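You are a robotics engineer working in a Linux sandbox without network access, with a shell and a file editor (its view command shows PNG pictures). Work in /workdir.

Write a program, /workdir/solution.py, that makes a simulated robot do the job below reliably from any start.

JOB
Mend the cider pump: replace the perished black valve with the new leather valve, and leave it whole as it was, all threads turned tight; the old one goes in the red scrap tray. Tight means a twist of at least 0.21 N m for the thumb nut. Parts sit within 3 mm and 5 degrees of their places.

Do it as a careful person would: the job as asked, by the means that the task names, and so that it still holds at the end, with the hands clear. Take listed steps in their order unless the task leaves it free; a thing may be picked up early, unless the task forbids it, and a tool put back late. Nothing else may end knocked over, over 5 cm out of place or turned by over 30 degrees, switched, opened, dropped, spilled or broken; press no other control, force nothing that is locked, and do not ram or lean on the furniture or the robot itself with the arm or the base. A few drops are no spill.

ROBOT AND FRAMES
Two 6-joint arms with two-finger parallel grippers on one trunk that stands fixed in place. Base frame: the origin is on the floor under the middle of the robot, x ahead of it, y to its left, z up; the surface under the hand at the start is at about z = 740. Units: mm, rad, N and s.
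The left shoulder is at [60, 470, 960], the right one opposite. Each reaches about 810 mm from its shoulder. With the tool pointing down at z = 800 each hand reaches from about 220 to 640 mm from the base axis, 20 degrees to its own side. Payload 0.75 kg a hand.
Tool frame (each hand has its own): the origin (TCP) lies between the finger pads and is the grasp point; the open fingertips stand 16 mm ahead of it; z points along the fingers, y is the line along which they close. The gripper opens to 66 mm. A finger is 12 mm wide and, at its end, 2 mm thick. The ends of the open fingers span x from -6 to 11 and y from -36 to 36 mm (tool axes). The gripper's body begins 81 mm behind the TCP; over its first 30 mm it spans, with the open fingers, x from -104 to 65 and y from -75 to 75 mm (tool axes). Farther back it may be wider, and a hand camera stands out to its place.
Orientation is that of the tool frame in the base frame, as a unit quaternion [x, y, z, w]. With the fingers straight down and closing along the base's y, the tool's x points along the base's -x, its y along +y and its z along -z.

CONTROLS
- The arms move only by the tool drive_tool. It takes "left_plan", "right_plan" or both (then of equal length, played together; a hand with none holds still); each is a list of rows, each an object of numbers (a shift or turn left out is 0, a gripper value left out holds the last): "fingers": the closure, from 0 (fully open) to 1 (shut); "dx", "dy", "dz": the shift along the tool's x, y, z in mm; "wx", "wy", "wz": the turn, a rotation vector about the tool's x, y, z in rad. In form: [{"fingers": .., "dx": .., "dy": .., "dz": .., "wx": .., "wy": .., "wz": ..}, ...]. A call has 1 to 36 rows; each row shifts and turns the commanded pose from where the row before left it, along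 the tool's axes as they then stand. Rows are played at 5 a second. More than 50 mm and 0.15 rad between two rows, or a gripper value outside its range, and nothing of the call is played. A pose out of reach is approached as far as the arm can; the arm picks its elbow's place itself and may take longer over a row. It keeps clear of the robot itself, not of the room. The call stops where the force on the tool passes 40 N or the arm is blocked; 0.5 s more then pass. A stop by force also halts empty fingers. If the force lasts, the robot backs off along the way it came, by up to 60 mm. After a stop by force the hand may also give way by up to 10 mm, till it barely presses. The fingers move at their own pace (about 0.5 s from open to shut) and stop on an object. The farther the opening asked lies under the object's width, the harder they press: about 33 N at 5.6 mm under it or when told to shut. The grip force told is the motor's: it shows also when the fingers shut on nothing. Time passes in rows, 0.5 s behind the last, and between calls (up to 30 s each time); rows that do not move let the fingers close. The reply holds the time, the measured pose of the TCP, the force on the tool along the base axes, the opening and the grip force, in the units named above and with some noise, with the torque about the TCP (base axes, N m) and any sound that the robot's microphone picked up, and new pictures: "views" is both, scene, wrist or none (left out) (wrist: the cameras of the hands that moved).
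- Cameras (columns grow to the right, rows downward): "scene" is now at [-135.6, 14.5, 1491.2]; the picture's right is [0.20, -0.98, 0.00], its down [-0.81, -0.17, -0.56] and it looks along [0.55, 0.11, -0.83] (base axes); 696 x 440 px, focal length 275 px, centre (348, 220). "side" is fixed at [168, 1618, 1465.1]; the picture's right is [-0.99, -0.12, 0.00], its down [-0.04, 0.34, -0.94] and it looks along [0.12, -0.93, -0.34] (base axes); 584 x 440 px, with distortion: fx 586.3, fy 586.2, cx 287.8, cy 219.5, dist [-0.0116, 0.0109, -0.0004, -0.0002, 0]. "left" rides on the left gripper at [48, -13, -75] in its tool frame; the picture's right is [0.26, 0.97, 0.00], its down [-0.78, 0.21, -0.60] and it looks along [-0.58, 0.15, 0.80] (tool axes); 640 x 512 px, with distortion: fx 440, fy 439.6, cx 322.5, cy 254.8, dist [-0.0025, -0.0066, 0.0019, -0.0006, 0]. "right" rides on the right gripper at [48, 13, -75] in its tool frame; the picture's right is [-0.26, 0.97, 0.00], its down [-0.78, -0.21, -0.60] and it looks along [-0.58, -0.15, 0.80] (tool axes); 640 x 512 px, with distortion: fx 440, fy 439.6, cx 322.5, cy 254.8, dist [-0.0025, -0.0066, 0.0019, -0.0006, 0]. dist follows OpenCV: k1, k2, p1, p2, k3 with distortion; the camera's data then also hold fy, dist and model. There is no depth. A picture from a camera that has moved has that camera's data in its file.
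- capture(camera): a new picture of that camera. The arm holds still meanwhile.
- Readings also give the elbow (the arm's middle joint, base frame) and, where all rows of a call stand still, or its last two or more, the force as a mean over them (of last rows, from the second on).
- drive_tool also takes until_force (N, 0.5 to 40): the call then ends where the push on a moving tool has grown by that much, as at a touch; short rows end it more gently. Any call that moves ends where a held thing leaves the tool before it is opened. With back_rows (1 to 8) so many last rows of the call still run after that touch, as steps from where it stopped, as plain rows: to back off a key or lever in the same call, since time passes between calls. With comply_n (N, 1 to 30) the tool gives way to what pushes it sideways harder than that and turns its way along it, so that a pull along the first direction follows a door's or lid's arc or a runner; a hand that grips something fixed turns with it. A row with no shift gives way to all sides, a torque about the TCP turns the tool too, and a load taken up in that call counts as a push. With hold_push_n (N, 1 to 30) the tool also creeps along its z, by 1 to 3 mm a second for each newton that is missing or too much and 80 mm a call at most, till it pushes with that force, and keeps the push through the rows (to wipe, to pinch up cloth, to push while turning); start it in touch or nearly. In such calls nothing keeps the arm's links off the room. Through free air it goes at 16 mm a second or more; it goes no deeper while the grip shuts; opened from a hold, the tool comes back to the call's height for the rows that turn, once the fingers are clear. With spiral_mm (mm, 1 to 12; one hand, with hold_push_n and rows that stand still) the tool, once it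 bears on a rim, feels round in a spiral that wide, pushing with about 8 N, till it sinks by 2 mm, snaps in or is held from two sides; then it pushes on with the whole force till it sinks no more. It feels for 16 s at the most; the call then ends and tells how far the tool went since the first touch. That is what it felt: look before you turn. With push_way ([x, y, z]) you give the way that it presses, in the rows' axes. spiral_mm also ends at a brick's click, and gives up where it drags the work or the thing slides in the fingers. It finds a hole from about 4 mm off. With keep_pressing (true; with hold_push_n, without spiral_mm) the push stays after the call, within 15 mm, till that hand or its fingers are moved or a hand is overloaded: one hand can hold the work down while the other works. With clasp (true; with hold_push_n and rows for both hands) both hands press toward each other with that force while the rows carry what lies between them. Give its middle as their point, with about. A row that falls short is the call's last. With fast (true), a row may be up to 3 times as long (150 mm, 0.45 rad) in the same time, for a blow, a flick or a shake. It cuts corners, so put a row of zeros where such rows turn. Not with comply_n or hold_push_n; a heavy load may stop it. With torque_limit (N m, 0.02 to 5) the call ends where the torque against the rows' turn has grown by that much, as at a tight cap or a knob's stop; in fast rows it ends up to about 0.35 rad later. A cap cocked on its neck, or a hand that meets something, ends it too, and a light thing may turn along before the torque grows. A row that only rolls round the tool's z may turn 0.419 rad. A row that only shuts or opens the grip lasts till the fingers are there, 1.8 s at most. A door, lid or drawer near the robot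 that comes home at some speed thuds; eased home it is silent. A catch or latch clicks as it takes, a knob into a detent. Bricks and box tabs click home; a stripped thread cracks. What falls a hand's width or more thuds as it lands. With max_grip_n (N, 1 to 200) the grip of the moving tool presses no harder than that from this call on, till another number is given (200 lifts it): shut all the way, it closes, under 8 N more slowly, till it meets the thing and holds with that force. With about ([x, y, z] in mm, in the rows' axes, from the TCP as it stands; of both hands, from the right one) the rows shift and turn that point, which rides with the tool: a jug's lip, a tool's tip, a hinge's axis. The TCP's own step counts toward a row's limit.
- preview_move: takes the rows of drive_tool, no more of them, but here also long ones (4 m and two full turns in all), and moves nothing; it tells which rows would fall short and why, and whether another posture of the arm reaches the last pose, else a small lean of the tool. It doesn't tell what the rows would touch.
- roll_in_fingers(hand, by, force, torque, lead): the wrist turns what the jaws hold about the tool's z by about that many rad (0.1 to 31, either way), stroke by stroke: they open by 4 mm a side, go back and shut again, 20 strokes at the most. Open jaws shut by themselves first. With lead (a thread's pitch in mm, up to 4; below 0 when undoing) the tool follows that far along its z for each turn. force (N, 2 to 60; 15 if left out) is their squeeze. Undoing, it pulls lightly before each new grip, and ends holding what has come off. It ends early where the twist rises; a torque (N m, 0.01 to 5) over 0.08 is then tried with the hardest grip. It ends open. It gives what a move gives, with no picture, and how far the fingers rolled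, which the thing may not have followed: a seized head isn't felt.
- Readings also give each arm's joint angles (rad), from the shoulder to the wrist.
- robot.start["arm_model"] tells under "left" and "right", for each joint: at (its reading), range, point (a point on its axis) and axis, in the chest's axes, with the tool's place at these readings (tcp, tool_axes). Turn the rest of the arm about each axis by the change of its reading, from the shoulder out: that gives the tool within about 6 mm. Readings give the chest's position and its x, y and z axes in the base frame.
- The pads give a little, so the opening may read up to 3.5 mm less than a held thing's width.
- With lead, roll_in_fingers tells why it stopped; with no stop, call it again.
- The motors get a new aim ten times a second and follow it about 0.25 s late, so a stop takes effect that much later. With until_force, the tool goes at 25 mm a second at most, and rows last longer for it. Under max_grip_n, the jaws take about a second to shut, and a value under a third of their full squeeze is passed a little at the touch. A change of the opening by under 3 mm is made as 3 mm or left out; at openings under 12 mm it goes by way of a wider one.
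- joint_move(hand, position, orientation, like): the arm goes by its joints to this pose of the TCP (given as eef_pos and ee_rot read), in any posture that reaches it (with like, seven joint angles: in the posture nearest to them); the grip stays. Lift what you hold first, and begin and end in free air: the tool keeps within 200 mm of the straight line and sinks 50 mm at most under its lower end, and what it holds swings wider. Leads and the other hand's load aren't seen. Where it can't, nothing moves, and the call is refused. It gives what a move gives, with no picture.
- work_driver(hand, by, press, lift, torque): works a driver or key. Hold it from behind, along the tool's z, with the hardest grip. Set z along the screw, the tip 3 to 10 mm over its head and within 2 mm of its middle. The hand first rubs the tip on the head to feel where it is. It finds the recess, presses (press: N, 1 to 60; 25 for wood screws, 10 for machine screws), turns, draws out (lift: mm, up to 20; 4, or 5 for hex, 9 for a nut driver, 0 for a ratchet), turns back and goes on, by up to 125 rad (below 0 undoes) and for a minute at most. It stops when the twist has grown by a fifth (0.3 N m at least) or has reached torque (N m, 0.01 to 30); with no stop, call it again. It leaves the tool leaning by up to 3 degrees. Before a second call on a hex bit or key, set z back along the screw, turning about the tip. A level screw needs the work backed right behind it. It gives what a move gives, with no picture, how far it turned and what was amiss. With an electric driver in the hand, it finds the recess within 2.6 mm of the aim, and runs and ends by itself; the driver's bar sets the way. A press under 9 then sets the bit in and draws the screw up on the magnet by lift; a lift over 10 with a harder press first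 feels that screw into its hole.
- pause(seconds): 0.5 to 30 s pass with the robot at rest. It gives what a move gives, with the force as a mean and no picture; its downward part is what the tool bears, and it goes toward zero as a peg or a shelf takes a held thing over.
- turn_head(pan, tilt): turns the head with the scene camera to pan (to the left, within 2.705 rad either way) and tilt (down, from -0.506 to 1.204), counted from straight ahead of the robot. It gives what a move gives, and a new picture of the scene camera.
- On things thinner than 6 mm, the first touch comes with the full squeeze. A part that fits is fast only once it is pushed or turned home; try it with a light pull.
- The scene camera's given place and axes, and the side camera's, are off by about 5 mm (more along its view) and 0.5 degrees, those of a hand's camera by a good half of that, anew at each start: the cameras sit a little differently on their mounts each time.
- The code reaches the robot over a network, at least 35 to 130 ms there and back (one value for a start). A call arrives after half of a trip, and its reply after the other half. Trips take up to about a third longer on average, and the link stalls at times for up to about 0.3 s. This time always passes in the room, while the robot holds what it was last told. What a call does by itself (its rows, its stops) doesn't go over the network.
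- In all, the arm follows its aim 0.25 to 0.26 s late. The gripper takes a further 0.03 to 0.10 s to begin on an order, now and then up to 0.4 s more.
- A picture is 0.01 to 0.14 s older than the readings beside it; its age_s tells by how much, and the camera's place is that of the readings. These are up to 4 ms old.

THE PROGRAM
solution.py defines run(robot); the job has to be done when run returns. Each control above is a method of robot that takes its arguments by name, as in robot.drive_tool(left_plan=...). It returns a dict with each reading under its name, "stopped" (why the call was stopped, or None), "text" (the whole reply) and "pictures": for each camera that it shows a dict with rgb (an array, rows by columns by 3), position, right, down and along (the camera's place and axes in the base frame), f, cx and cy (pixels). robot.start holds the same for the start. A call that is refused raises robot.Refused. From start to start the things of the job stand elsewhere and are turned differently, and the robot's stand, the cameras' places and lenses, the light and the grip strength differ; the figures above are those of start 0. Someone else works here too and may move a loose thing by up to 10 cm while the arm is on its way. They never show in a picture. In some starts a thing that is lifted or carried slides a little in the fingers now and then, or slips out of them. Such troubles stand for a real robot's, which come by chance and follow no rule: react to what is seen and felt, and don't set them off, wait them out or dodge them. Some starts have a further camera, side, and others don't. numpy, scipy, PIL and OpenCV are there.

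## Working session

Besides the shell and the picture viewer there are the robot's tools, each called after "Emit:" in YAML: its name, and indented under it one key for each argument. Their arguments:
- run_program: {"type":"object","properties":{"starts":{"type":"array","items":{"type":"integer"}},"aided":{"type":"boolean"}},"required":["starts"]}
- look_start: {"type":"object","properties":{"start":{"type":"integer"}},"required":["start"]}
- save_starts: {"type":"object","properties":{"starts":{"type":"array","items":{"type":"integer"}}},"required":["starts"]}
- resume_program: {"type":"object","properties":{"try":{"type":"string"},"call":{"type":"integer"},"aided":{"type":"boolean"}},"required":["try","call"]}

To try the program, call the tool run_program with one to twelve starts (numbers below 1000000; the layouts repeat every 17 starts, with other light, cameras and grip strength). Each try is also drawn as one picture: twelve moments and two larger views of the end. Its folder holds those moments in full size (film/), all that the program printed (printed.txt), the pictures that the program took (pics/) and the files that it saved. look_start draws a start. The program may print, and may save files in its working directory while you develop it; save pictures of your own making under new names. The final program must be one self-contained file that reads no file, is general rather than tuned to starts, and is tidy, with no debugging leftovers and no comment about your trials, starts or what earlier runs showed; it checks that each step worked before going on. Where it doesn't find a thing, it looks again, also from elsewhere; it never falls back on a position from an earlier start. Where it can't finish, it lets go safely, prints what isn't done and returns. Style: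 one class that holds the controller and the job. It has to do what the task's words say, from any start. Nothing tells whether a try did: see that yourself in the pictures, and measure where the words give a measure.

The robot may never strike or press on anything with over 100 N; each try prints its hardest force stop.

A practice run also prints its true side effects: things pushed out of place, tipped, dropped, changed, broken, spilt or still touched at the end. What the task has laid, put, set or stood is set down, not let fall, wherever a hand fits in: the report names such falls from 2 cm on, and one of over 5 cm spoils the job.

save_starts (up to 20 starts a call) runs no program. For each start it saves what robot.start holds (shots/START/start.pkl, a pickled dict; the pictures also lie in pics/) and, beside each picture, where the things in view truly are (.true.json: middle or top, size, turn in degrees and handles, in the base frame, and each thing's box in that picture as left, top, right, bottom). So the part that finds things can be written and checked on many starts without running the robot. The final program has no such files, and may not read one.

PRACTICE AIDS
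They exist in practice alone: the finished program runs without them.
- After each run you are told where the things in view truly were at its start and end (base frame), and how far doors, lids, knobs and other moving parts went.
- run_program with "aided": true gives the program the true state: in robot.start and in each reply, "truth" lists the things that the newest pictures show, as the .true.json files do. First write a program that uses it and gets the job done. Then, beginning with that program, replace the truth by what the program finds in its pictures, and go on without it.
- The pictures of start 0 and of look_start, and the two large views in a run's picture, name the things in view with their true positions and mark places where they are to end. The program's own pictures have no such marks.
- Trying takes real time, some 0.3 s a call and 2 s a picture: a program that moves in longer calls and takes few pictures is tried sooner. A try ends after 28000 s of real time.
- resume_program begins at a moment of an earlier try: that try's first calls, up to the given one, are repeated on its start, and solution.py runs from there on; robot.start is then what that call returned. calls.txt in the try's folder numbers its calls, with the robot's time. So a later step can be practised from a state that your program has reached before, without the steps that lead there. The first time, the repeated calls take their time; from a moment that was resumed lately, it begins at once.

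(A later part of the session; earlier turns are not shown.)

```bash
cd /workdir; ls; wc -l src/*.py dev.py mock.py
```

```text
V.pkl
__pycache__
dbg.py
dev.py
e1.py
errs.pkl
errs2.pkl
exp.py
exp_base.py
fing.pkl
lay.py
mk.sh
mock.py
mont.py
pics
rep.py
runs
shots
show.py
solution.py
src
src_c5
src_old
start0
t1.py
t10.py
t11.py
t12.py
t13.py
t14.py
t15.py
t16.py
t17.py
t18.py
t19.py
t2.py
t20.py
t21.py
t22.py
t23.py
t24.py
t25.py
t26.py
t27.py
t28.py
t29.py
t3.py
t30.py
t4.py
t5.py
t6.py
t7.py
t8.py
t9.py
trk.py
v
x1.py
x2.py
   76 src/a_geom.py
  144 src/b_solid.py
   73 src/c_parts.py
  273 src/d_view.py
  159 src/e_arm.py
   63 src/f_body.py
  212 src/m_core.py
  137 src/n_world.py
  164 src/o_plan.py
  399 src/p_job.py
    4 src/z_run.py
   87 dev.py
   83 mock.py
 1874 total
```

```bash
cd /workdir; cat src/a_geom.py src/b_solid.py src/c_parts.py
```

```text
from itertools import product
from types import SimpleNamespace as Record

import cv2
import numpy as np
from scipy.optimize import least_squares
from scipy.spatial.transform import Rotation

# ---------------------------------------------------------------- geometry

TABLE = 740.0
BENCH = ((200.0, 620.0), (-560.0, 560.0))  # the x and y of the table that the hands can get at
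UP = np.array([0.0, 0.0, 1.0])


def turn(vector):
    return Rotation.from_rotvec(np.array(vector, float)).as_matrix()


def turn_of(matrix):
    return Rotation.from_matrix(matrix[:3, :3]).as_rotvec()


def frame(position=(0, 0, 0), rotation=None):
    pose = np.eye(4)
    pose[:3, 3] = position
    if rotation is not None:
        pose[:3, :3] = rotation
    return pose


def inverse(pose):
    return frame(-pose[:3, :3].T @ pose[:3, 3], pose[:3, :3].T)


def apply(pose, points):
    return np.asarray(points, float) @ pose[:3, :3].T + pose[:3, 3]


def unit(vector):
    vector = np.asarray(vector, float)
    return vector / (np.linalg.norm(vector, axis=-1, keepdims=True) + 1e-12)


def wrap(angle):
    return (angle + np.pi) % (2 * np.pi) - np.pi


def heading(vector):
    return float(np.arctan2(vector[1], vector[0]))


def level(angle):
    return np.array([np.cos(angle), np.sin(angle), 0.0])


def aligning(a, b):
    """The least rotation that takes direction a to direction b."""
    axis = np.cross(unit(a), unit(b))
    return turn(unit(axis) * np.arctan2(np.linalg.norm(axis), unit(a) @ unit(b)))


def nudged(pose, step, pivot):
    """The pose shifted by step[:3] and turned by step[3:] about the pivot, in the outer axes."""
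    rotation = turn(step[3:])
    return frame(pivot + step[:3] + rotation @ (pose[:3, 3] - pivot), rotation @ pose[:3, :3])


def standing(x, y, z, yaw=0.0):
    return frame((x, y, z), turn(UP * yaw))


def backed(tool, back=0.0, up=0.0):
    """The tool's pose drawn back along its fingers and raised."""
    return frame(UP * up - tool[:3, 2] * back) @ tool


# ---------------------------------------------------------------- solids and their outlines

def round_solid(stuff, radius, low, high, x=0.0, y=0.0, top=None, bore=0.0, rims='lh'):
    """An upright cylinder, cone or tube; rims names those of its low and high rims that show."""
    return Record(stuff=stuff, place=frame((x, y, low)), half=None, radius=radius, bore=bore,
                  top=radius if top is None else top, length=high - low, rims=rims)


def pipe(stuff, radius, start, end, rims=''):
    way = np.subtract(end, start)
    return Record(stuff=stuff, place=frame(start, aligning(UP, way)), half=None, radius=radius,
                  bore=0.0, top=radius, length=np.linalg.norm(way), rims=rims)


def block(stuff, length, width, low, high, x=0.0, y=0.0, rims='lhs'):
    """A box; rims names those of its low, high and side edges that show."""
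    return Record(stuff=stuff, place=frame((x, y, (low + high) / 2)),
                  half=np.array([length, width, high - low]) / 2, rims=rims)


def placed(solids, pose):
    return [Record(**{**vars(solid), 'place': pose @ solid.place}) for solid in solids]


def middle_of(solids):
    return np.mean([solid.place[:3, 3] for solid in solids], 0)


def entry(solid, origin, rays):
    """Where each ray origin + t * ray enters the solid (t; inf where it misses)."""
    back = inverse(solid.place)
    o, d = apply(back, origin), rays @ back[:3, :3].T + 1e-9
    if solid.half is not None:
        a, b = (-solid.half - o) / d, (solid.half - o) / d
        near, far = np.minimum(a, b).max(1), np.maximum(a, b).min(1)
        return np.where((near < far) & (near > 0), near, np.inf)

    def crossing(radius, slope):
        r = radius + slope * o[2]
        qa = d[:, 0] ** 2 + d[:, 1] ** 2 - (slope * d[:, 2]) ** 2
        qb = o[0] * d[:, 0] + o[1] * d[:, 1] - slope * r * d[:, 2]
        square = qb ** 2 - qa * (o[0] ** 2 + o[1] ** 2 - r ** 2)
        root = np.sqrt(np.where(square > 0, square, np.nan))
        return (-qb - root) / qa, (-qb + root) / qa

    slope = (solid.top - solid.radius) / solid.length
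    a, b = -o[2] / d[:, 2], (solid.length - o[2]) / d[:, 2]
    near, far = np.minimum(a, b), np.maximum(a, b)
    at = o + near[:, None] * d
    across = np.hypot(at[:, 0], at[:, 1])
    first = np.where((across <= solid.radius + slope * at[:, 2]) & (across >= solid.bore), near, np.inf)
    walls = [crossing(solid.radius, slope)[0]] + ([crossing(solid.bore, 0.0)[1]] if solid.bore else [])
    for wall in walls:
        first = np.where((wall > near) & (wall < far) & (wall < first), wall, first)
    return np.where(first > 0, first, np.inf)


def cast(scene, origin, rays):
    """The nearest hit of each ray among (solids, pose) pairs, and the stuff that it is made of."""
    depth, stuff = np.full(len(rays), np.inf), np.zeros(len(rays), int)
    for solids, pose in scene:
        back = inverse(pose)
        o, d = apply(back, origin), rays @ back[:3, :3].T
        for solid in solids:
            t = entry(solid, o, d)
            stuff = np.where(t < depth, solid.stuff, stuff)
            depth = np.minimum(t, depth)
    return depth, stuff


def outline(solids, eye, spacing):
    """Points and tangents along the rims, edges and silhouettes of solids as seen from the eye."""
    points, tangents = [], []
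    for solid in solids:
        lines, rings = [], []
        if solid.half is not None:
            for axis in range(3):
                for signs in ((1, 1), (1, -1), (-1, 1), (-1, -1)):
                    corner = np.roll((1,) + signs, axis) * solid.half
                    if ('s' if axis == 2 else 'h' if corner[2] > 0 else 'l') in solid.rims:
                        lines.append((corner, corner * np.roll((-1, 1, 1), axis)))
        else:
            o = apply(inverse(solid.place), eye)
            slope = (solid.top - solid.radius) / solid.length
            cosine = (solid.radius + slope * o[2]) / (np.hypot(o[0], o[1]) + 1e-9)
            if abs(cosine) < 1:
                for side in (-1, 1):
                    out = level(heading(o) + side * np.arccos(cosine))
                    lines.append((out * solid.radius, out * solid.top + UP * solid.length))
            if 'l' in solid.rims:
                rings.append((solid.radius, 0.0))
            if 'h' in solid.rims:
                rings.append((solid.top, solid.length))
            if solid.bore and 'b' in solid.rims:
                rings.append((solid.bore, solid.length))
        local = [np.zeros((0, 6))]
        for a, b in lines:
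            count = int(round(np.linalg.norm(b - a) / spacing))
            along = (np.arange(count)[:, None] + 0.5) / max(count, 1)
            local.append(np.hstack([a + along * (b - a), np.tile(unit(b - a), (count, 1))]))
        for radius, z in rings:
            angle = np.linspace(0, 2 * np.pi, max(10, int(2 * np.pi * radius / spacing)), endpoint=False)
            c, s = np.cos(angle), np.sin(angle)
            local.append(np.column_stack([radius * c, radius * s, z + 0 * c, -s, c, 0 * c]))
        local = np.vstack(local)
        points.append(apply(solid.place, local[:, :3]))
        tangents.append(local[:, 3:] @ solid.place[:3, :3].T)
    return np.vstack(points), np.vstack(tangents)


def distance(solids, pose, points):
    """How far each point lies outside the solids."""
    local, least = apply(inverse(pose), points), np.full(len(points), np.inf)
    for solid in solids:
        at = (local - solid.place[:3, 3]) @ solid.place[:3, :3]
        if solid.half is not None:
            beyond = np.abs(at) - solid.half
        else:
            across = np.hypot(at[:, 0], at[:, 1])
            radius = solid.radius + (solid.top - solid.radius) * np.clip(at[:, 2] / solid.length, 0, 1)
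            beyond = np.column_stack([np.maximum(across - radius, (solid.bore or -np.inf) - across),
                                      np.abs(at[:, 2] - solid.length / 2) - solid.length / 2])
        least = np.minimum(least, np.linalg.norm(np.maximum(beyond, 0), axis=1) + np.minimum(beyond.max(1), 0))
    return least


def skin(solids, spacing):
    """Points all over the faces of the solids."""
    found = []
    for solid in solids:
        if solid.half is not None:
            grid = np.stack(np.meshgrid(*[np.linspace(-half, half, int(2 * half / spacing) + 2)
                                          for half in solid.half]), -1).reshape(-1, 3)
            local = grid[(np.abs(grid) >= solid.half).any(1)]
        else:
            rings = [(solid.radius + (solid.top - solid.radius) * share, solid.length * share)
                     for share in np.linspace(0, 1, int(solid.length / spacing) + 2)]
            rings += [(radius, z) for outer, z in ((solid.radius, 0), (solid.top, solid.length))
                      for radius in np.arange(outer - spacing, solid.bore, -spacing)]
            local = np.array([level(angle) * radius + UP * z for radius, z in rings
                              for angle in np.linspace(0, 2 * np.pi, int(6.3 * radius / spacing) + 3)[1:]])
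        found.append(apply(solid.place, local))
    return np.vstack(found)

# ---------------------------------------------------------------- the parts, each about its own bottom middle
# In the foot's axes x runs along the line of the two tie rods and the spout points along -y.

OTHER, WOOD, STEEL, GREEN, COPPER, BRASS, LEATHER, RED, RUBBER = range(9)
ROD_X, ROD_TOP, THREAD_PITCH = 58.0, 163.0, 1.25

FOOT = [block(WOOD, 219, 149.3, 0.4, 26.2), block(GREEN, 138, 28, 26, 38, rims=''),
        round_solid(GREEN, 39.9, 26, 38, rims='l'), round_solid(GREEN, 39.9, 38, 42.8, top=35.5, rims=''),
        round_solid(GREEN, 35.9, 42.8, 51.6, bore=28.9, rims='lhb'), pipe(BRASS, 6.8, (0, 30, 35), (0, 72, 35))]
HEAD = [round_solid(GREEN, 28.9, 0, 9.8), round_solid(GREEN, 16.9, 9.8, 23, rims='h'),
        pipe(BRASS, 5.5, (0, -15, 16.6), (0, -45.5, 18.2)), pipe(BRASS, 5.5, (0, -45.5, 18.2), (0, -57.2, 9.6)),
        pipe(BRASS, 5.5, (0, -57.2, 9.6), (0, -60.4, -1.5))]
GUARD = [round_solid(STEEL, 21.9, 0, 4.2, bore=17.4, rims='lhb'), round_solid(STEEL, 22, 20, 27)]
TRAY = [block(RED, 120, 120, 0, 4, rims='')]
for sign in (-1, 1):
    FOOT += [pipe(GREEN, 6.2, (-69, sign * 14, 31.9), (69, sign * 14, 31.9)),
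             pipe(GREEN, 6.2, (sign * 69, -14, 31.9), (sign * 69, 14, 31.9)),
             round_solid(STEEL, 6.85, 38, 43.8, sign * ROD_X), round_solid(STEEL, 3.85, 43.8, ROD_TOP, sign * ROD_X, rims='')]
    GUARD += [block(STEEL, 4, 10, 4, 20, x=sign * 19.5, rims='s'), block(STEEL, 10, 4, 4, 20, y=sign * 19.5, rims='s')]
    HEAD += [round_solid(GREEN, 11.8, 0, 9.8, sign * ROD_X), block(GREEN, 24, 17.7, 0, 9.6, sign * 38.3)]
    TRAY += [block(RED, 4, 116, 4, 25, x=sign * 63, rims='h'), block(RED, 116, 4, 4, 25, y=sign * 63, rims='h')]
BARREL = [round_solid(COPPER, 27.8, 0, 100, rims='l')]
KNOB = [round_solid(STEEL, 5.8, -20, 0, rims=''), round_solid(WOOD, 11.9, 0, 12, rims='l'),
        round_solid(WOOD, 11.9, 12, 18, top=18, rims=''), round_solid(WOOD, 18, 18, 32, rims=''),
        round_solid(WOOD, 18, 32, 36, top=15.5, rims=''), round_solid(WOOD, 15.5, 36, 38.5, top=5, rims='')]
NUT = [round_solid(BRASS, 9, 0, 6.4, rims='l'), round_solid(BRASS, 14, 6.4, 17.7, bore=4, rims='lhb')]
NEW_VALVE = [round_solid(LEATHER, 27, 0, 4, rims='h'), round_solid(BRASS, 12, 4, 18)]
OLD_VALVE = [round_solid(RUBBER, 27, 0, 4, rims='h'), round_solid(RUBBER, 12, 4, 18, rims='h')]
DISH = [round_solid(OTHER, 76, 0, 12, bore=48)]
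ROBOT = [block(OTHER, 600, 1400, 700, 832, x=-110)] + [round_solid(OTHER, 70, 832, 1050, 60, y) for y in (-470, 470)]


def part(solids, quality=0.5, colour=0.4, yaws=(0.0,), **grip):
    """A part counts as seen from that quality and colour of fit on, and is sought at those yaws.

    It is gripped with the pad point (tool axes) on its axis at height, from jaws opened to opening, which then
    read within widths. The tool has one of the leans, comes in from the standoff, and frees the part by a lift."""
    points = skin(solids, 9.0)
    return Record(solids=solids, skin=points, radius=np.hypot(*points.T[:2]).max(), top=points[:, 2].max(),
                  quality=quality, colour=colour, yaws=yaws, **grip)


NUT_GRIP = dict(pad=(0, 0, 8), height=12, opening=38, widths=(22, 30), leans=(0, 0.2, 0.4, 0.55), lift=20,
                standoff=32)
VALVE_GRIP = dict(pad=(2, 0, 12), height=13, opening=40, widths=(18, 27), leans=(0.6, 0.75, 0.9, 0.3, 0), lift=32,
                  standoff=50)
NUTS = ('first nut', 'second nut')
PARTS = {
    'foot': part(FOOT, colour=0.3, yaws=np.arange(-12, 0) * np.pi / 12),
    'tray': part(TRAY, quality=0.45, yaws=np.arange(6) * np.pi / 12),
    'head': part(HEAD, colour=0.0), 'knob': part(KNOB), 'dish': part(DISH),
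    'barrel': part(BARREL, colour=0.2, pad=(0, 0, 5), height=67, opening=66, widths=(50, 58),
                   leans=(1.22, 1.12, 1.35), lift=40, standoff=55),
    'guard': part(GUARD, quality=0.6, yaws=np.arange(4) * np.pi / 8, pad=(2, 0, 6), height=23.5, opening=58, widths=(39, 48), leans=(0.6, 0.75, 0.9), lift=30,
                  standoff=50),
    'old valve': part(OLD_VALVE, quality=0.3, **VALVE_GRIP),
    'new valve': part(NEW_VALVE, quality=0.6, colour=0.3, **VALVE_GRIP),
    **{name: part(NUT, quality=0.55, colour=0.2, **NUT_GRIP) for name in NUTS}}

# Where each part belongs: on which other part, and at which place in that part's axes.
SEATS = {'old valve': ('foot', frame((0, 0, 42))), 'guard': ('foot', frame((0, 0, 46))),
         'barrel': ('foot', frame((0, 0, 46))), 'head': ('barrel', frame((0, 0, 100))),
         'knob': ('head', frame((0, 0, 40))),
         NUTS[0]: ('foot', frame((-ROD_X, 0, 156))), NUTS[1]: ('foot', frame((ROD_X, 0, 156)))}
SUNK_KNOB = frame((0, 0, 23))
TRAY_FLOOR = frame((0, 0, 4))


def grasp(name, way, lean):
    """The tool's pose, in the part's axes, that grips it from that heading and with that lean."""
    axes = aimed(way, lean)
    return frame(UP * PARTS[name].height - axes @ PARTS[name].pad, axes)
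```

```bash
cd /workdir; cat src/d_view.py src/e_arm.py
```

```text
# ---------------------------------------------------------------- pictures

def make_view(picture, pose):
    """An undistorted picture whose camera stands at the pose (axes: right, down, along)."""
    focal = np.array([picture['f'], picture.get('fy', picture['f'])], float)
    centre = np.array([picture['cx'], picture['cy']], float)
    rgb = np.ascontiguousarray(picture['rgb'][..., :3])
    if picture.get('dist') is not None:
        lens = np.array([[focal[0], 0, centre[0]], [0, focal[1], centre[1]], [0, 0, 1]])
        rgb = cv2.undistort(rgb, lens, np.array(picture['dist'], float))
    tone = cv2.GaussianBlur(16 * np.sqrt(rgb.astype(np.float32)), (0, 0), 0.7)
    free = np.zeros(rgb.shape[:2], bool)
    free[5:-5, 5:-5] = True
    return Record(rgb=rgb, tone=tone, focal=focal, centre=centre, pose=pose, free=free, clues=None)


def camera_pose(picture):
    axes = np.column_stack([picture['right'], picture['down'], picture['along']])
    return frame(picture['position'], Rotation.from_matrix(axes).as_matrix())


def project(view, points):
    seen = apply(inverse(view.pose), points)
    return seen[..., :2] / np.maximum(seen[..., 2:], 1.0) * view.focal + view.centre


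def rays_of(view, pixels):
    flat = (np.asarray(pixels, float) - view.centre) / view.focal
    return np.concatenate([flat, np.ones(flat.shape[:-1] + (1,))], -1) @ view.pose[:3, :3].T


def on_level(view, pixels, z):
    rays, eye = rays_of(view, pixels), view.pose[:3, 3]
    return eye + rays * (z - eye[2]) / np.minimum(rays[..., 2:], -1e-3)


def pick(image, pixels):
    column = np.clip(np.rint(pixels[..., 0]).astype(int), 0, image.shape[1] - 1)
    row = np.clip(np.rint(pixels[..., 1]).astype(int), 0, image.shape[0] - 1)
    return image[row, column]


def image_normals(view, points, tangents):
    pixels = project(view, points)
    along = unit(project(view, points + 0.1 * tangents) - pixels)
    return pixels, np.column_stack([along[:, 1], -along[:, 0]])


def profiles(image, pixels, normals, offsets):
    """The picture's values along each normal, averaged a little across it."""
    total = 0
    for side in (-1.5, 0.0, 1.5):
        at = (pixels + side * normals[:, ::-1] * (1, -1))[:, None] + offsets[None, :, None] * normals[:, None]
        at = at.astype(np.float32)
        total = total + cv2.remap(image, at[..., 0], at[..., 1], cv2.INTER_LINEAR,
                                  borderMode=cv2.BORDER_REPLICATE)
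    return total / 3


def best_peak(strength, score, offsets):
    """For each row the offset, between samples, of the peak of strength with the best score."""
    peak = (strength[:, 1:-1] >= strength[:, 2:]) & (strength[:, 1:-1] > strength[:, :-2])
    score = score[:, 1:-1] * peak
    rows, at = np.arange(len(score)), score.argmax(1) + 1
    a, b, c = strength[rows, at - 1], strength[rows, at], strength[rows, at + 1]
    shift = np.clip(0.5 * (a - c) / (a - 2 * b + c - 1e-6), -1, 1) * (offsets[1] - offsets[0])
    return offsets[at] + shift, b * (score.max(1) > 0)


# ---------------------------------------------------------------- the fingers, as the hand camera sees them

FINGER_BACK, FINGER_TIP_BACK = (-26.15, 6.65, -50.0), (-2.07, -0.07, 16.34)
FINGER_TIP_FRONT, FINGER_FRONT = (8.14, 0.02, 16.52), (17.05, 22.3, -30.0)
FINGER_TIP_OUTER = (8.14, 1.38, 16.06)
FINGER_ROOT = [(22, 7, -42), (22, 60, -42), (-26, 7, -50), (-26, 60, -50), (20, 7, -64), (20, 60, -64)]


def finger_points(points, width, side):
    return (np.array(points, float) + (0, width / 2, 0)) * (1, side, 1)


def calibrate(picture, mount, width):
    """The hand camera's pose in the tool frame, from the straight edges of the open fingers."""
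    points, tangents = [], []
    for side in (-1, 1):
        corner = FINGER_TIP_OUTER if side * mount[1, 3] > 0 else FINGER_TIP_FRONT
        for ends, span in (((FINGER_BACK, FINGER_TIP_BACK), (0.1, 0.95, 30)),
                           ((FINGER_TIP_BACK, FINGER_TIP_FRONT), (0.2, 0.8, 12)),
                           ((corner, FINGER_FRONT), (0.06, 0.7, 25))):
            a, b = finger_points(ends, width, side)
            points.append(a + np.linspace(*span)[:, None] * (b - a))
            tangents.append(np.tile(unit(b - a) * side, (span[2], 1)))
    points, tangents = np.vstack(points), np.vstack(tangents)
    view = make_view(picture, mount)
    bright = cv2.GaussianBlur(view.rgb.astype(np.float32), (0, 0), 0.8).max(2)
    spread = np.array([3, 3, 3, 0.004, 0.004, 0.004])
    step = np.zeros(6)
    for reach in (45, 30, 20, 12, 6, 3):
        view.pose = nudged(mount, step, mount[:3, 3])
        pixels, normals = image_normals(view, points, tangents)
        offsets = np.arange(-reach - 4, reach + 4.1, 0.5)
        values = profiles(bright, pixels, normals, offsets)
        rise = values[:, 8:-4] - values[:, 4:-8]
        shift, strength = best_peak(rise, rise * (values[:, :-12] < 70), offsets[6:-6])
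        good = (strength > 15) & pick(view.free, pixels)
        found = pixels + shift[:, None] * normals

        def misfit(trial):
            view.pose = nudged(mount, trial, mount[:3, 3])
            return np.r_[((project(view, points) - found) * normals).sum(1)[good], trial / spread]

        step = least_squares(misfit, step, loss='cauchy', f_scale=max(1, reach / 5), x_scale=spread).x
    return nudged(mount, step, mount[:3, 3]), np.sum(np.abs(misfit(step)[:-6]) < 1.2) / len(points)


def mask_fingers(view, mount, width):
    """Marks the fingers' share of a hand camera's picture as not free."""
    tool_view = Record(pose=mount, focal=view.focal, centre=view.centre)
    mask = np.zeros(view.free.shape, np.uint8)
    blade = [FINGER_BACK, FINGER_TIP_BACK, FINGER_TIP_FRONT, FINGER_TIP_OUTER, FINGER_FRONT, (-29, 7.4, -58),
             (20, 29, -45), (18, 7, -58)]
    for side in (-1, 1):
        for piece in (blade, FINGER_ROOT):
            corners = project(tool_view, finger_points(piece, width, side))
            cv2.fillConvexPoly(mask, cv2.convexHull(np.rint(corners).astype(np.int32)), 1)
    view.free &= cv2.dilate(mask, np.ones((9, 9), np.uint8)) == 0


# ---------------------------------------------------------------- fitting a part's outline to a picture

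def visible_outline(view, solids, pose, others, pixel_spacing):
    eye = view.pose[:3, 3]
    middle = apply(pose, middle_of(solids))
    spacing = pixel_spacing * np.linalg.norm(middle - eye) / view.focal[0]
    points, tangents = outline(solids, apply(inverse(pose), eye), spacing)
    keep = pick(view.free, project(view, apply(pose, points)))
    points, tangents = points[keep], tangents[keep]
    rays = apply(pose, points) - eye
    depth, _ = cast([(solids, pose)] + list(others), eye, rays)
    keep = (1 - depth) * np.linalg.norm(rays, axis=1) < 0.8
    return points[keep], tangents[keep]


def refine(view, solids, pose, guess, spread, others, reaches):
    """Draws the outline onto the picture's edges; spread is how far the pose may stray from the guess."""
    middle = middle_of(solids)
    result = Record(pose=pose, quality=0.0, count=0, weight=np.diag(spread ** -2.0))
    for reach in reaches:
        points, tangents = visible_outline(view, solids, pose, others, 5.0)
        if len(points) < 15:
            return Record(pose=pose, quality=0.0, count=0, weight=result.weight)
        pixels, normals = image_normals(view, apply(pose, points), tangents @ pose[:3, :3].T)
        offsets = np.arange(-reach - 1.5, reach + 1.6, 0.5)
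        values = profiles(view.tone, pixels, normals, offsets)
        rise = np.linalg.norm(values[:, 2:] - values[:, :-2], axis=2)
        offsets = offsets[1:-1]
        shift, strength = best_peak(rise, np.minimum(rise, 25) * np.exp(-(offsets / reach) ** 2), offsets)
        found, trust = pixels + shift[:, None] * normals, np.clip((strength - 3) / 9, 0, 1)
        for _ in range(3):
            spots, pivot = apply(pose, points), apply(pose, middle)
            here = project(view, spots)
            error = ((found - here) * normals).sum(1)
            slope = np.column_stack([((project(view, spots + 0.01 * axis) - here) * normals).sum(1) / 0.01
                                     for axis in np.eye(3)])
            slope = np.hstack([slope, np.cross(spots - pivot, slope)])
            share = 0.25 * trust / (1 + (error / max(0.8, reach / 3)) ** 2)
            weight = slope.T @ (slope * share[:, None]) + np.diag(spread ** -2.0)
            stray = np.r_[pivot - apply(guess, middle), turn_of(pose @ inverse(guess))]
            pose = nudged(pose, np.linalg.solve(weight, slope.T @ (share * error) - stray / spread ** 2), pivot)
        near = np.abs(error) < np.maximum(1.5, 0.55 * view.focal[0] / apply(inverse(view.pose), spots)[:, 2])
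        result = Record(pose=pose, quality=float(np.mean(trust * near)), count=len(points), weight=weight)
    return result


# For each stuff that has a colour of its own: log(green / red), log(blue / green), and how far each may stray.
HUES = {GREEN: (0.25, -0.18, 0.22, 0.2), COPPER: (-0.65, -0.42, 0.25, 0.2), BRASS: (-0.34, -0.66, 0.25, 0.22),
        LEATHER: (-0.3, -0.45, 0.14, 0.1), RED: (-0.9, -0.11, 0.4, 0.2)}
EDGE_WAYS = 8


def clues(view):
    """Maps from 0 to 1 of the edges in each of their ways, followed by one for the colour of each stuff."""
    if view.clues is None:
        soft = cv2.GaussianBlur(view.tone, (0, 0), 1.8)
        across, down = cv2.Sobel(soft, -1, 1, 0) / 40, cv2.Sobel(soft, -1, 0, 1) / 40
        edges = np.stack([np.minimum(np.linalg.norm(across * np.cos(way) + down * np.sin(way), axis=2), 1)
                          for way in np.arange(EDGE_WAYS) * np.pi / EDGE_WAYS], -1)
        edges = np.maximum(edges - 0.6 * np.roll(edges, EDGE_WAYS // 2, -1), 0)
        rgb = (soft / 16) ** 2 + 6
        u, v = np.log(rgb[..., 1] / rgb[..., 0]), np.log(rgb[..., 2] / rgb[..., 1])
        colours = np.zeros(u.shape + (RUBBER + 1,), np.float32)
        for stuff, (u0, v0, du, dv) in HUES.items():
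            colours[..., stuff] = np.clip(2 - 2 * np.hypot((u - u0) / du, (v - v0) / dv), 0, 1)
        colours[..., RUBBER] = np.clip((110 - rgb.max(2)) / 40, 0, 1)
        view.clues = np.where(view.free[..., None], np.dstack([edges, colours]), 0.1).astype(np.float32)
    return view.clues


def probes(view, solids, pose, others):
    """The points at which a part should show edges and colours, with the clue and the share of each."""
    eye = view.pose[:3, 3]
    points, tangents = visible_outline(view, solids, pose, others, 7.0)
    _, normals = image_normals(view, apply(pose, points), tangents @ pose[:3, :3].T)
    ways = np.rint(np.arctan2(normals[:, 1], normals[:, 0]) * EDGE_WAYS / np.pi).astype(int) % EDGE_WAYS
    corners = project(view, apply(pose, skin(solids, 40)))
    low, high = np.maximum(corners.min(0), 0), np.minimum(corners.max(0), view.rgb.shape[1::-1])
    pixels = np.stack(np.meshgrid(*np.linspace(low, high, 24).T), -1).reshape(-1, 2)
    rays = rays_of(view, pixels[pick(view.free, pixels)])
    depth, stuff = cast([(solids, pose)], eye, rays)
    keep = (depth < cast(others, eye, rays)[0]) & np.isin(stuff, [*HUES, RUBBER])
    shares = np.r_[np.full(len(ways), 1 / max(len(ways), 1)), np.full(keep.sum(), 0.6 / max(keep.sum(), 1))]
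    return (np.vstack([apply(pose, points), eye + rays[keep] * depth[keep, None]]),
            np.r_[ways, EDGE_WAYS + stuff[keep]], shares)


def agreement(view, pixels, layers, shares):
    maps = clues(view)
    columns = np.clip(np.rint(pixels[..., 0]).astype(int), 0, maps.shape[1] - 1)
    rows = np.clip(np.rint(pixels[..., 1]).astype(int), 0, maps.shape[0] - 1)
    return maps[rows, columns, layers] @ shares


def scan(view, solids, yaws, count):
    """The poses on the table at which a standing part best explains the picture, best first."""
    clues(view)
    whole = Record(**{**vars(view), 'free': np.ones((1, 1), bool)})
    size = np.ptp(skin(solids, 40)[:, 0])
    pitch, found = 50 + size / 2, []
    for x in np.arange(BENCH[0][0] + pitch / 2, BENCH[0][1] + pitch / 2, pitch):
        for y in np.arange(BENCH[1][0] + pitch / 2, BENCH[1][1] + pitch / 2, pitch):
            depth = apply(inverse(view.pose), (x, y, TABLE))[2]
            beside = np.abs(project(view, (x, y, TABLE)) - view.centre) - view.centre
            if not 60 < depth < 750 or beside.max() * depth / view.focal[0] > pitch / 2:
                continue
            steps = np.linspace(-pitch / 2, pitch / 2, min(41, int(pitch / max(size / 30, depth / 180)) + 2))
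            shifts = np.stack(np.meshgrid(steps, steps, [0.0]), -1).reshape(-1, 1, 3)
            for yaw in yaws:
                points, layers, shares = probes(whole, solids, standing(x, y, TABLE, yaw), ())
                score = agreement(view, project(view, points + shifts), layers, shares)
                found.append((score.max(), frame(shifts[score.argmax(), 0]) @ standing(x, y, TABLE, yaw)))
    return [pose for _, pose in sorted(found, key=lambda item: -item[0])[:count]]


def likely_shifts(view, solids, pose, others, reach, count):
    """The shifts in the picture, up to reach pixels, at which the part meets most clues."""
    points, layers, shares = probes(view, solids, pose, others)
    if len(points) < 10:
        return []
    pixels, steps = project(view, points), np.arange(-(reach // 3), reach // 3 + 1) * 3.0
    shifts = np.stack(np.meshgrid(steps, steps), -1)
    score = agreement(view, pixels + shifts[:, :, None], layers, shares)
    peaks = np.argwhere(score >= cv2.dilate(score, np.ones((5, 5), np.uint8)))
    return [shifts[row, column] for row, column in peaks[np.argsort(-score[tuple(peaks.T)])[:count]]]


def fit(view, solids, guess, spread, others=(), reach=0, tries=3):
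    """The pose of a part near the guess, searched up to reach pixels away, and how well it fits."""
    spread = np.array(spread, float)
    starts = [guess]
    middle = apply(guess, middle_of(solids))
    depth = apply(inverse(view.pose), middle)[2]
    for shift in likely_shifts(view, solids, guess, others, reach, tries) if reach else []:
        starts.append(frame(view.pose[:3, :2] @ (shift * depth / view.focal)) @ guess)
    rough = [refine(view, solids, start, guess, spread, others, (10, 8, 6, 4)) for start in starts]
    most = max(1, max(result.count for result in rough))
    best = max(rough, key=lambda result: result.quality * np.sqrt(result.count / most))
    best = refine(view, solids, best.pose, guess, spread, others, (5, 4, 3, 2.5))
    points, layers, _ = probes(view, solids, best.pose, others)
    coloured = layers >= EDGE_WAYS
    best.colour = agreement(view, project(view, points), layers, coloured / coloured.sum()) if coloured.any() else 1.0
    return best


# ---------------------------------------------------------------- the arms

DOWN = np.diag([-1.0, 1.0, -1.0])
MOVING = [0, 1, 3, 4, 5, 6]


def aimed(way, lean):
    """The tool's axes when it leans from straight down toward the heading way, the jaws closing level."""
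    return turn(UP * way) @ turn((0, -lean, 0)) @ DOWN


def make_arm(model, chest):
    """The six moving joints of an arm, as they stand at the model's readings, in the base frame."""
    points = apply(chest, np.array(model['point'])[MOVING])
    return Record(at=np.array(model['at'])[MOVING], limits=np.array(model['range'])[MOVING], points=points,
                  axes=unit(np.array(model['axis'])[MOVING] @ chest[:3, :3].T), shoulder=points[1],
                  tool=chest @ frame(model['tcp'], Rotation.from_matrix(np.array(model['tool_axes']).T).as_matrix()))


def forward(arm, joints):
    """The tool's pose, the joints' points, and how the TCP shifts and the tool turns with each joint."""
    total, points, axes = np.eye(4), [], []
    turns = Rotation.from_rotvec(arm.axes * (joints - arm.at)[:, None]).as_matrix()
    for point, axis, rotation in zip(arm.points, arm.axes, turns):
        points.append(apply(total, point))
        axes.append(total[:3, :3] @ axis)
        total = total @ frame(point - rotation @ point, rotation)
    tool = total @ arm.tool
    return tool, np.array(points), np.hstack([np.cross(axes, tool[:3, 3] - points), axes]).T


def angle_about(axis, a, b):
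    return np.arctan2(axis @ np.cross(a, b), a @ b - (a @ axis) * (b @ axis))


def solve(arm, pose):
    """The joints for a pose, elbow up and wrist bent forward; None if it is out of reach."""
    shoulder, elbow, wrist = arm.points[1], arm.points[2], arm.points[4]
    goal = apply(pose @ inverse(arm.tool), wrist) - shoulder
    upper, fore = elbow - shoulder, wrist - elbow
    cosine = (goal @ goal - upper @ upper - fore @ fore) / (2 * np.linalg.norm(upper) * np.linalg.norm(fore))
    if abs(cosine) >= 1:
        return None
    change = np.zeros(6)
    change[2] = np.arccos(cosine) - angle_about(arm.axes[2], upper, fore)
    change[0] = angle_about(arm.axes[0], wrist - shoulder, goal)
    change[1] = angle_about(arm.axes[1], upper + turn(arm.axes[2] * change[2]) @ fore,
                            turn(-arm.axes[0] * change[0]) @ goal)
    rest = (turn(arm.axes[0] * change[0]) @ turn(arm.axes[1] * (change[1] + change[2]))).T
    rest = rest @ pose[:3, :3] @ arm.tool[:3, :3].T
    along, pointing = unit(fore), arm.tool[:3, 2]
    change[4] = np.arccos(np.clip(along @ rest @ pointing, -1, 1)) - angle_about(arm.axes[4], along, pointing)
    change[3] = angle_about(arm.axes[3], pointing, rest @ pointing)
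    rest = (turn(arm.axes[3] * change[3]) @ turn(arm.axes[4] * change[4])).T @ rest
    change[5] = angle_about(arm.axes[5], arm.tool[:3, 0], rest @ arm.tool[:3, 0])
    return wrap(arm.at + change)


def ease(arm, joints):
    """How far (rad) the joints are from their stops, a straight elbow and a straight wrist."""
    if joints is None:
        return -1.0
    return min(np.min(joints - arm.limits[:, 0]), np.min(arm.limits[:, 1] - joints),
               joints[2] - 0.27, joints[4] - 0.2)


# The tool truly lies off its reading by offsets of the joints, of the arm's stand and of the tool's flange.
ERROR_SPREAD = np.r_[[0.007] * 3, [0.035] * 3, [0.003] * 12, [5.0] * 3, [0.01] * 3, [1.5] * 3, [0.006] * 3]
ERROR_REST = np.r_[[0.7] * 3, [0.004] * 3]


def carried(offset):
    """How a small shift and turn of a body at one point shows at another point, offset from it."""
    link = np.eye(6)
    link[:3, 3:] = np.cross(np.eye(3), offset).T
    return link


def error_terms(arm, joints):
    tool, _, slopes = forward(arm, joints)
    return np.hstack([slopes, slopes * np.sin(joints), slopes * np.cos(joints),
                      carried(tool[:3, 3] - arm.shoulder), np.kron(np.eye(2), tool[:3, :3])])


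# A joint trails its aim by a sag, plus its play in the way that it goes, plus a jerk of chance (rad).
# The terms of that lag are, in sixes: an offset of the commanded pose; and for each joint a passing offset,
# its sag per N m of the arm's weight and of a load, its least play, and its further play per N m.
LAG_MEAN = np.ravel([[0] * 6, [0] * 6, (0, 3.2, 1.5, 7, 2, 0), (0, 9.1, 12, 47, 28, 0), (2.7, 3, 1, 4, 4, 2.5),
                     (0, 1.8, 1.7, 0, 0, 0)]) / 1000
LAG_SPREAD = np.ravel([(4000, 4000, 7000, 14, 14, 10), [2.5] * 6, (0, 0.8, 1, 4, 4, 0), (0, 2, 3, 10, 7, 0),
                       (0.7, 2, 1.5, 1, 1, 0.8), (0, 0.4, 0.5, 0, 0, 0)]) / 1000
JERK = np.array([0.002, 0.003, 0.003, 0.0025, 0.003, 0.003])
JOINT_SETS = np.array([[number >> joint & 1 for joint in range(6)] for number in range(1, 64)], bool)


def lag_terms(arm, joints, pivot, pull):
    """How the sag and the play of each joint depend on the terms, while the hand pulls upward with that force."""
    tool, points, slopes = forward(arm, joints)
    elbow, wrist, hand, tip = (np.cross(slopes[3:].T, spot - points)[:, 2] / 1000
                               for spot in (points[2], points[4], apply(tool, UP * -110), tool[:3, 3]))
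    weight, load = 6.9 * elbow * (np.arange(6) < 2) + 2.9 * wrist + 8.8 * hand, pull * tip
    offset = np.linalg.solve(slopes, carried(tool[:3, 3] - pivot))
    return (np.hstack([offset, np.eye(6), np.diag(weight), np.diag(load), np.zeros((6, 12))]),
            np.hstack([np.zeros((6, 24)), np.eye(6), np.diag(np.abs(weight + 2 * load))]))


def forget(motors, first, kept):
    """Keeps only a share of what is known about six terms of the lag."""
    keep = np.ones(len(LAG_MEAN))
    keep[first:first + 6] = kept
    motors.lag = LAG_MEAN + keep * (motors.lag - LAG_MEAN)
    motors.doubt = motors.doubt * np.outer(keep, keep) + np.diag((1 - keep ** 2) * LAG_SPREAD ** 2)


def gap(pose, goal, point):
    """The shift of a point that rides with the pose, and the turn, that lead to the goal."""
    return np.r_[apply(goal, point) - apply(pose, point), turn_of(goal @ inverse(pose))]


def between(poses, step, angle):
    """The poses with so many more between them that no piece is longer than the step and the angle."""
    dense = poses[:1]
    for a, b in zip(poses, poses[1:]):
        shift, twist = b[:3, 3] - a[:3, 3], turn_of(inverse(a) @ b)
        count = int(max(1, np.ceil(np.linalg.norm(shift) / step), np.ceil(np.linalg.norm(twist) / angle)))
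        dense += [frame(a[:3, 3] + shift * share, a[:3, :3] @ turn(twist * share))
                  for share in np.arange(1, count + 1) / count]
    return dense


def paced(arm, path, pace):
    """The joint path cut into rows of about pace mm, shorter at both ends."""
    tools = [forward(arm, joints)[0] for joints in path]
    lengths = [max(np.linalg.norm(b[:3, 3] - a[:3, 3]), min(300, 9 * pace) * np.linalg.norm(turn_of(inverse(a) @ b)))
               for a, b in zip(tools, tools[1:])]
    along = np.cumsum([0] + lengths) + np.arange(len(path)) * 1e-6
    rows = np.arange(int(along[-1] / pace + 2.5))
    marks = np.cumsum(np.minimum(np.minimum(rows + 1, len(rows) - rows), 2.5))
    return np.column_stack([np.interp(marks / marks[-1] * along[-1], along, column) for column in np.array(path).T])


def rows_through(poses):
    steps = [inverse(a) @ b for a, b in zip(poses, poses[1:])]
    return [dict(zip(('dx', 'dy', 'dz', 'wx', 'wy', 'wz'), map(float, np.r_[step[:3, 3], turn_of(step)])))
            for step in steps]


def best_step(slopes, error):
    """The joint step that best takes out the error, sparing joints since each one that moves also jerks."""
    best = (np.inf, None)
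    for chosen in JOINT_SETS:
        step = np.zeros(6)
        part = slopes[:, chosen]
        step[chosen] = np.linalg.solve(part.T @ part + np.eye(chosen.sum()) / 0.05 ** 2, part.T @ error)
        cost = np.sum((slopes @ step - error) ** 2) + np.sum((part * JERK[chosen]) ** 2)
        if cost < best[0]:
            best = (cost, step)
    return best[1]
```

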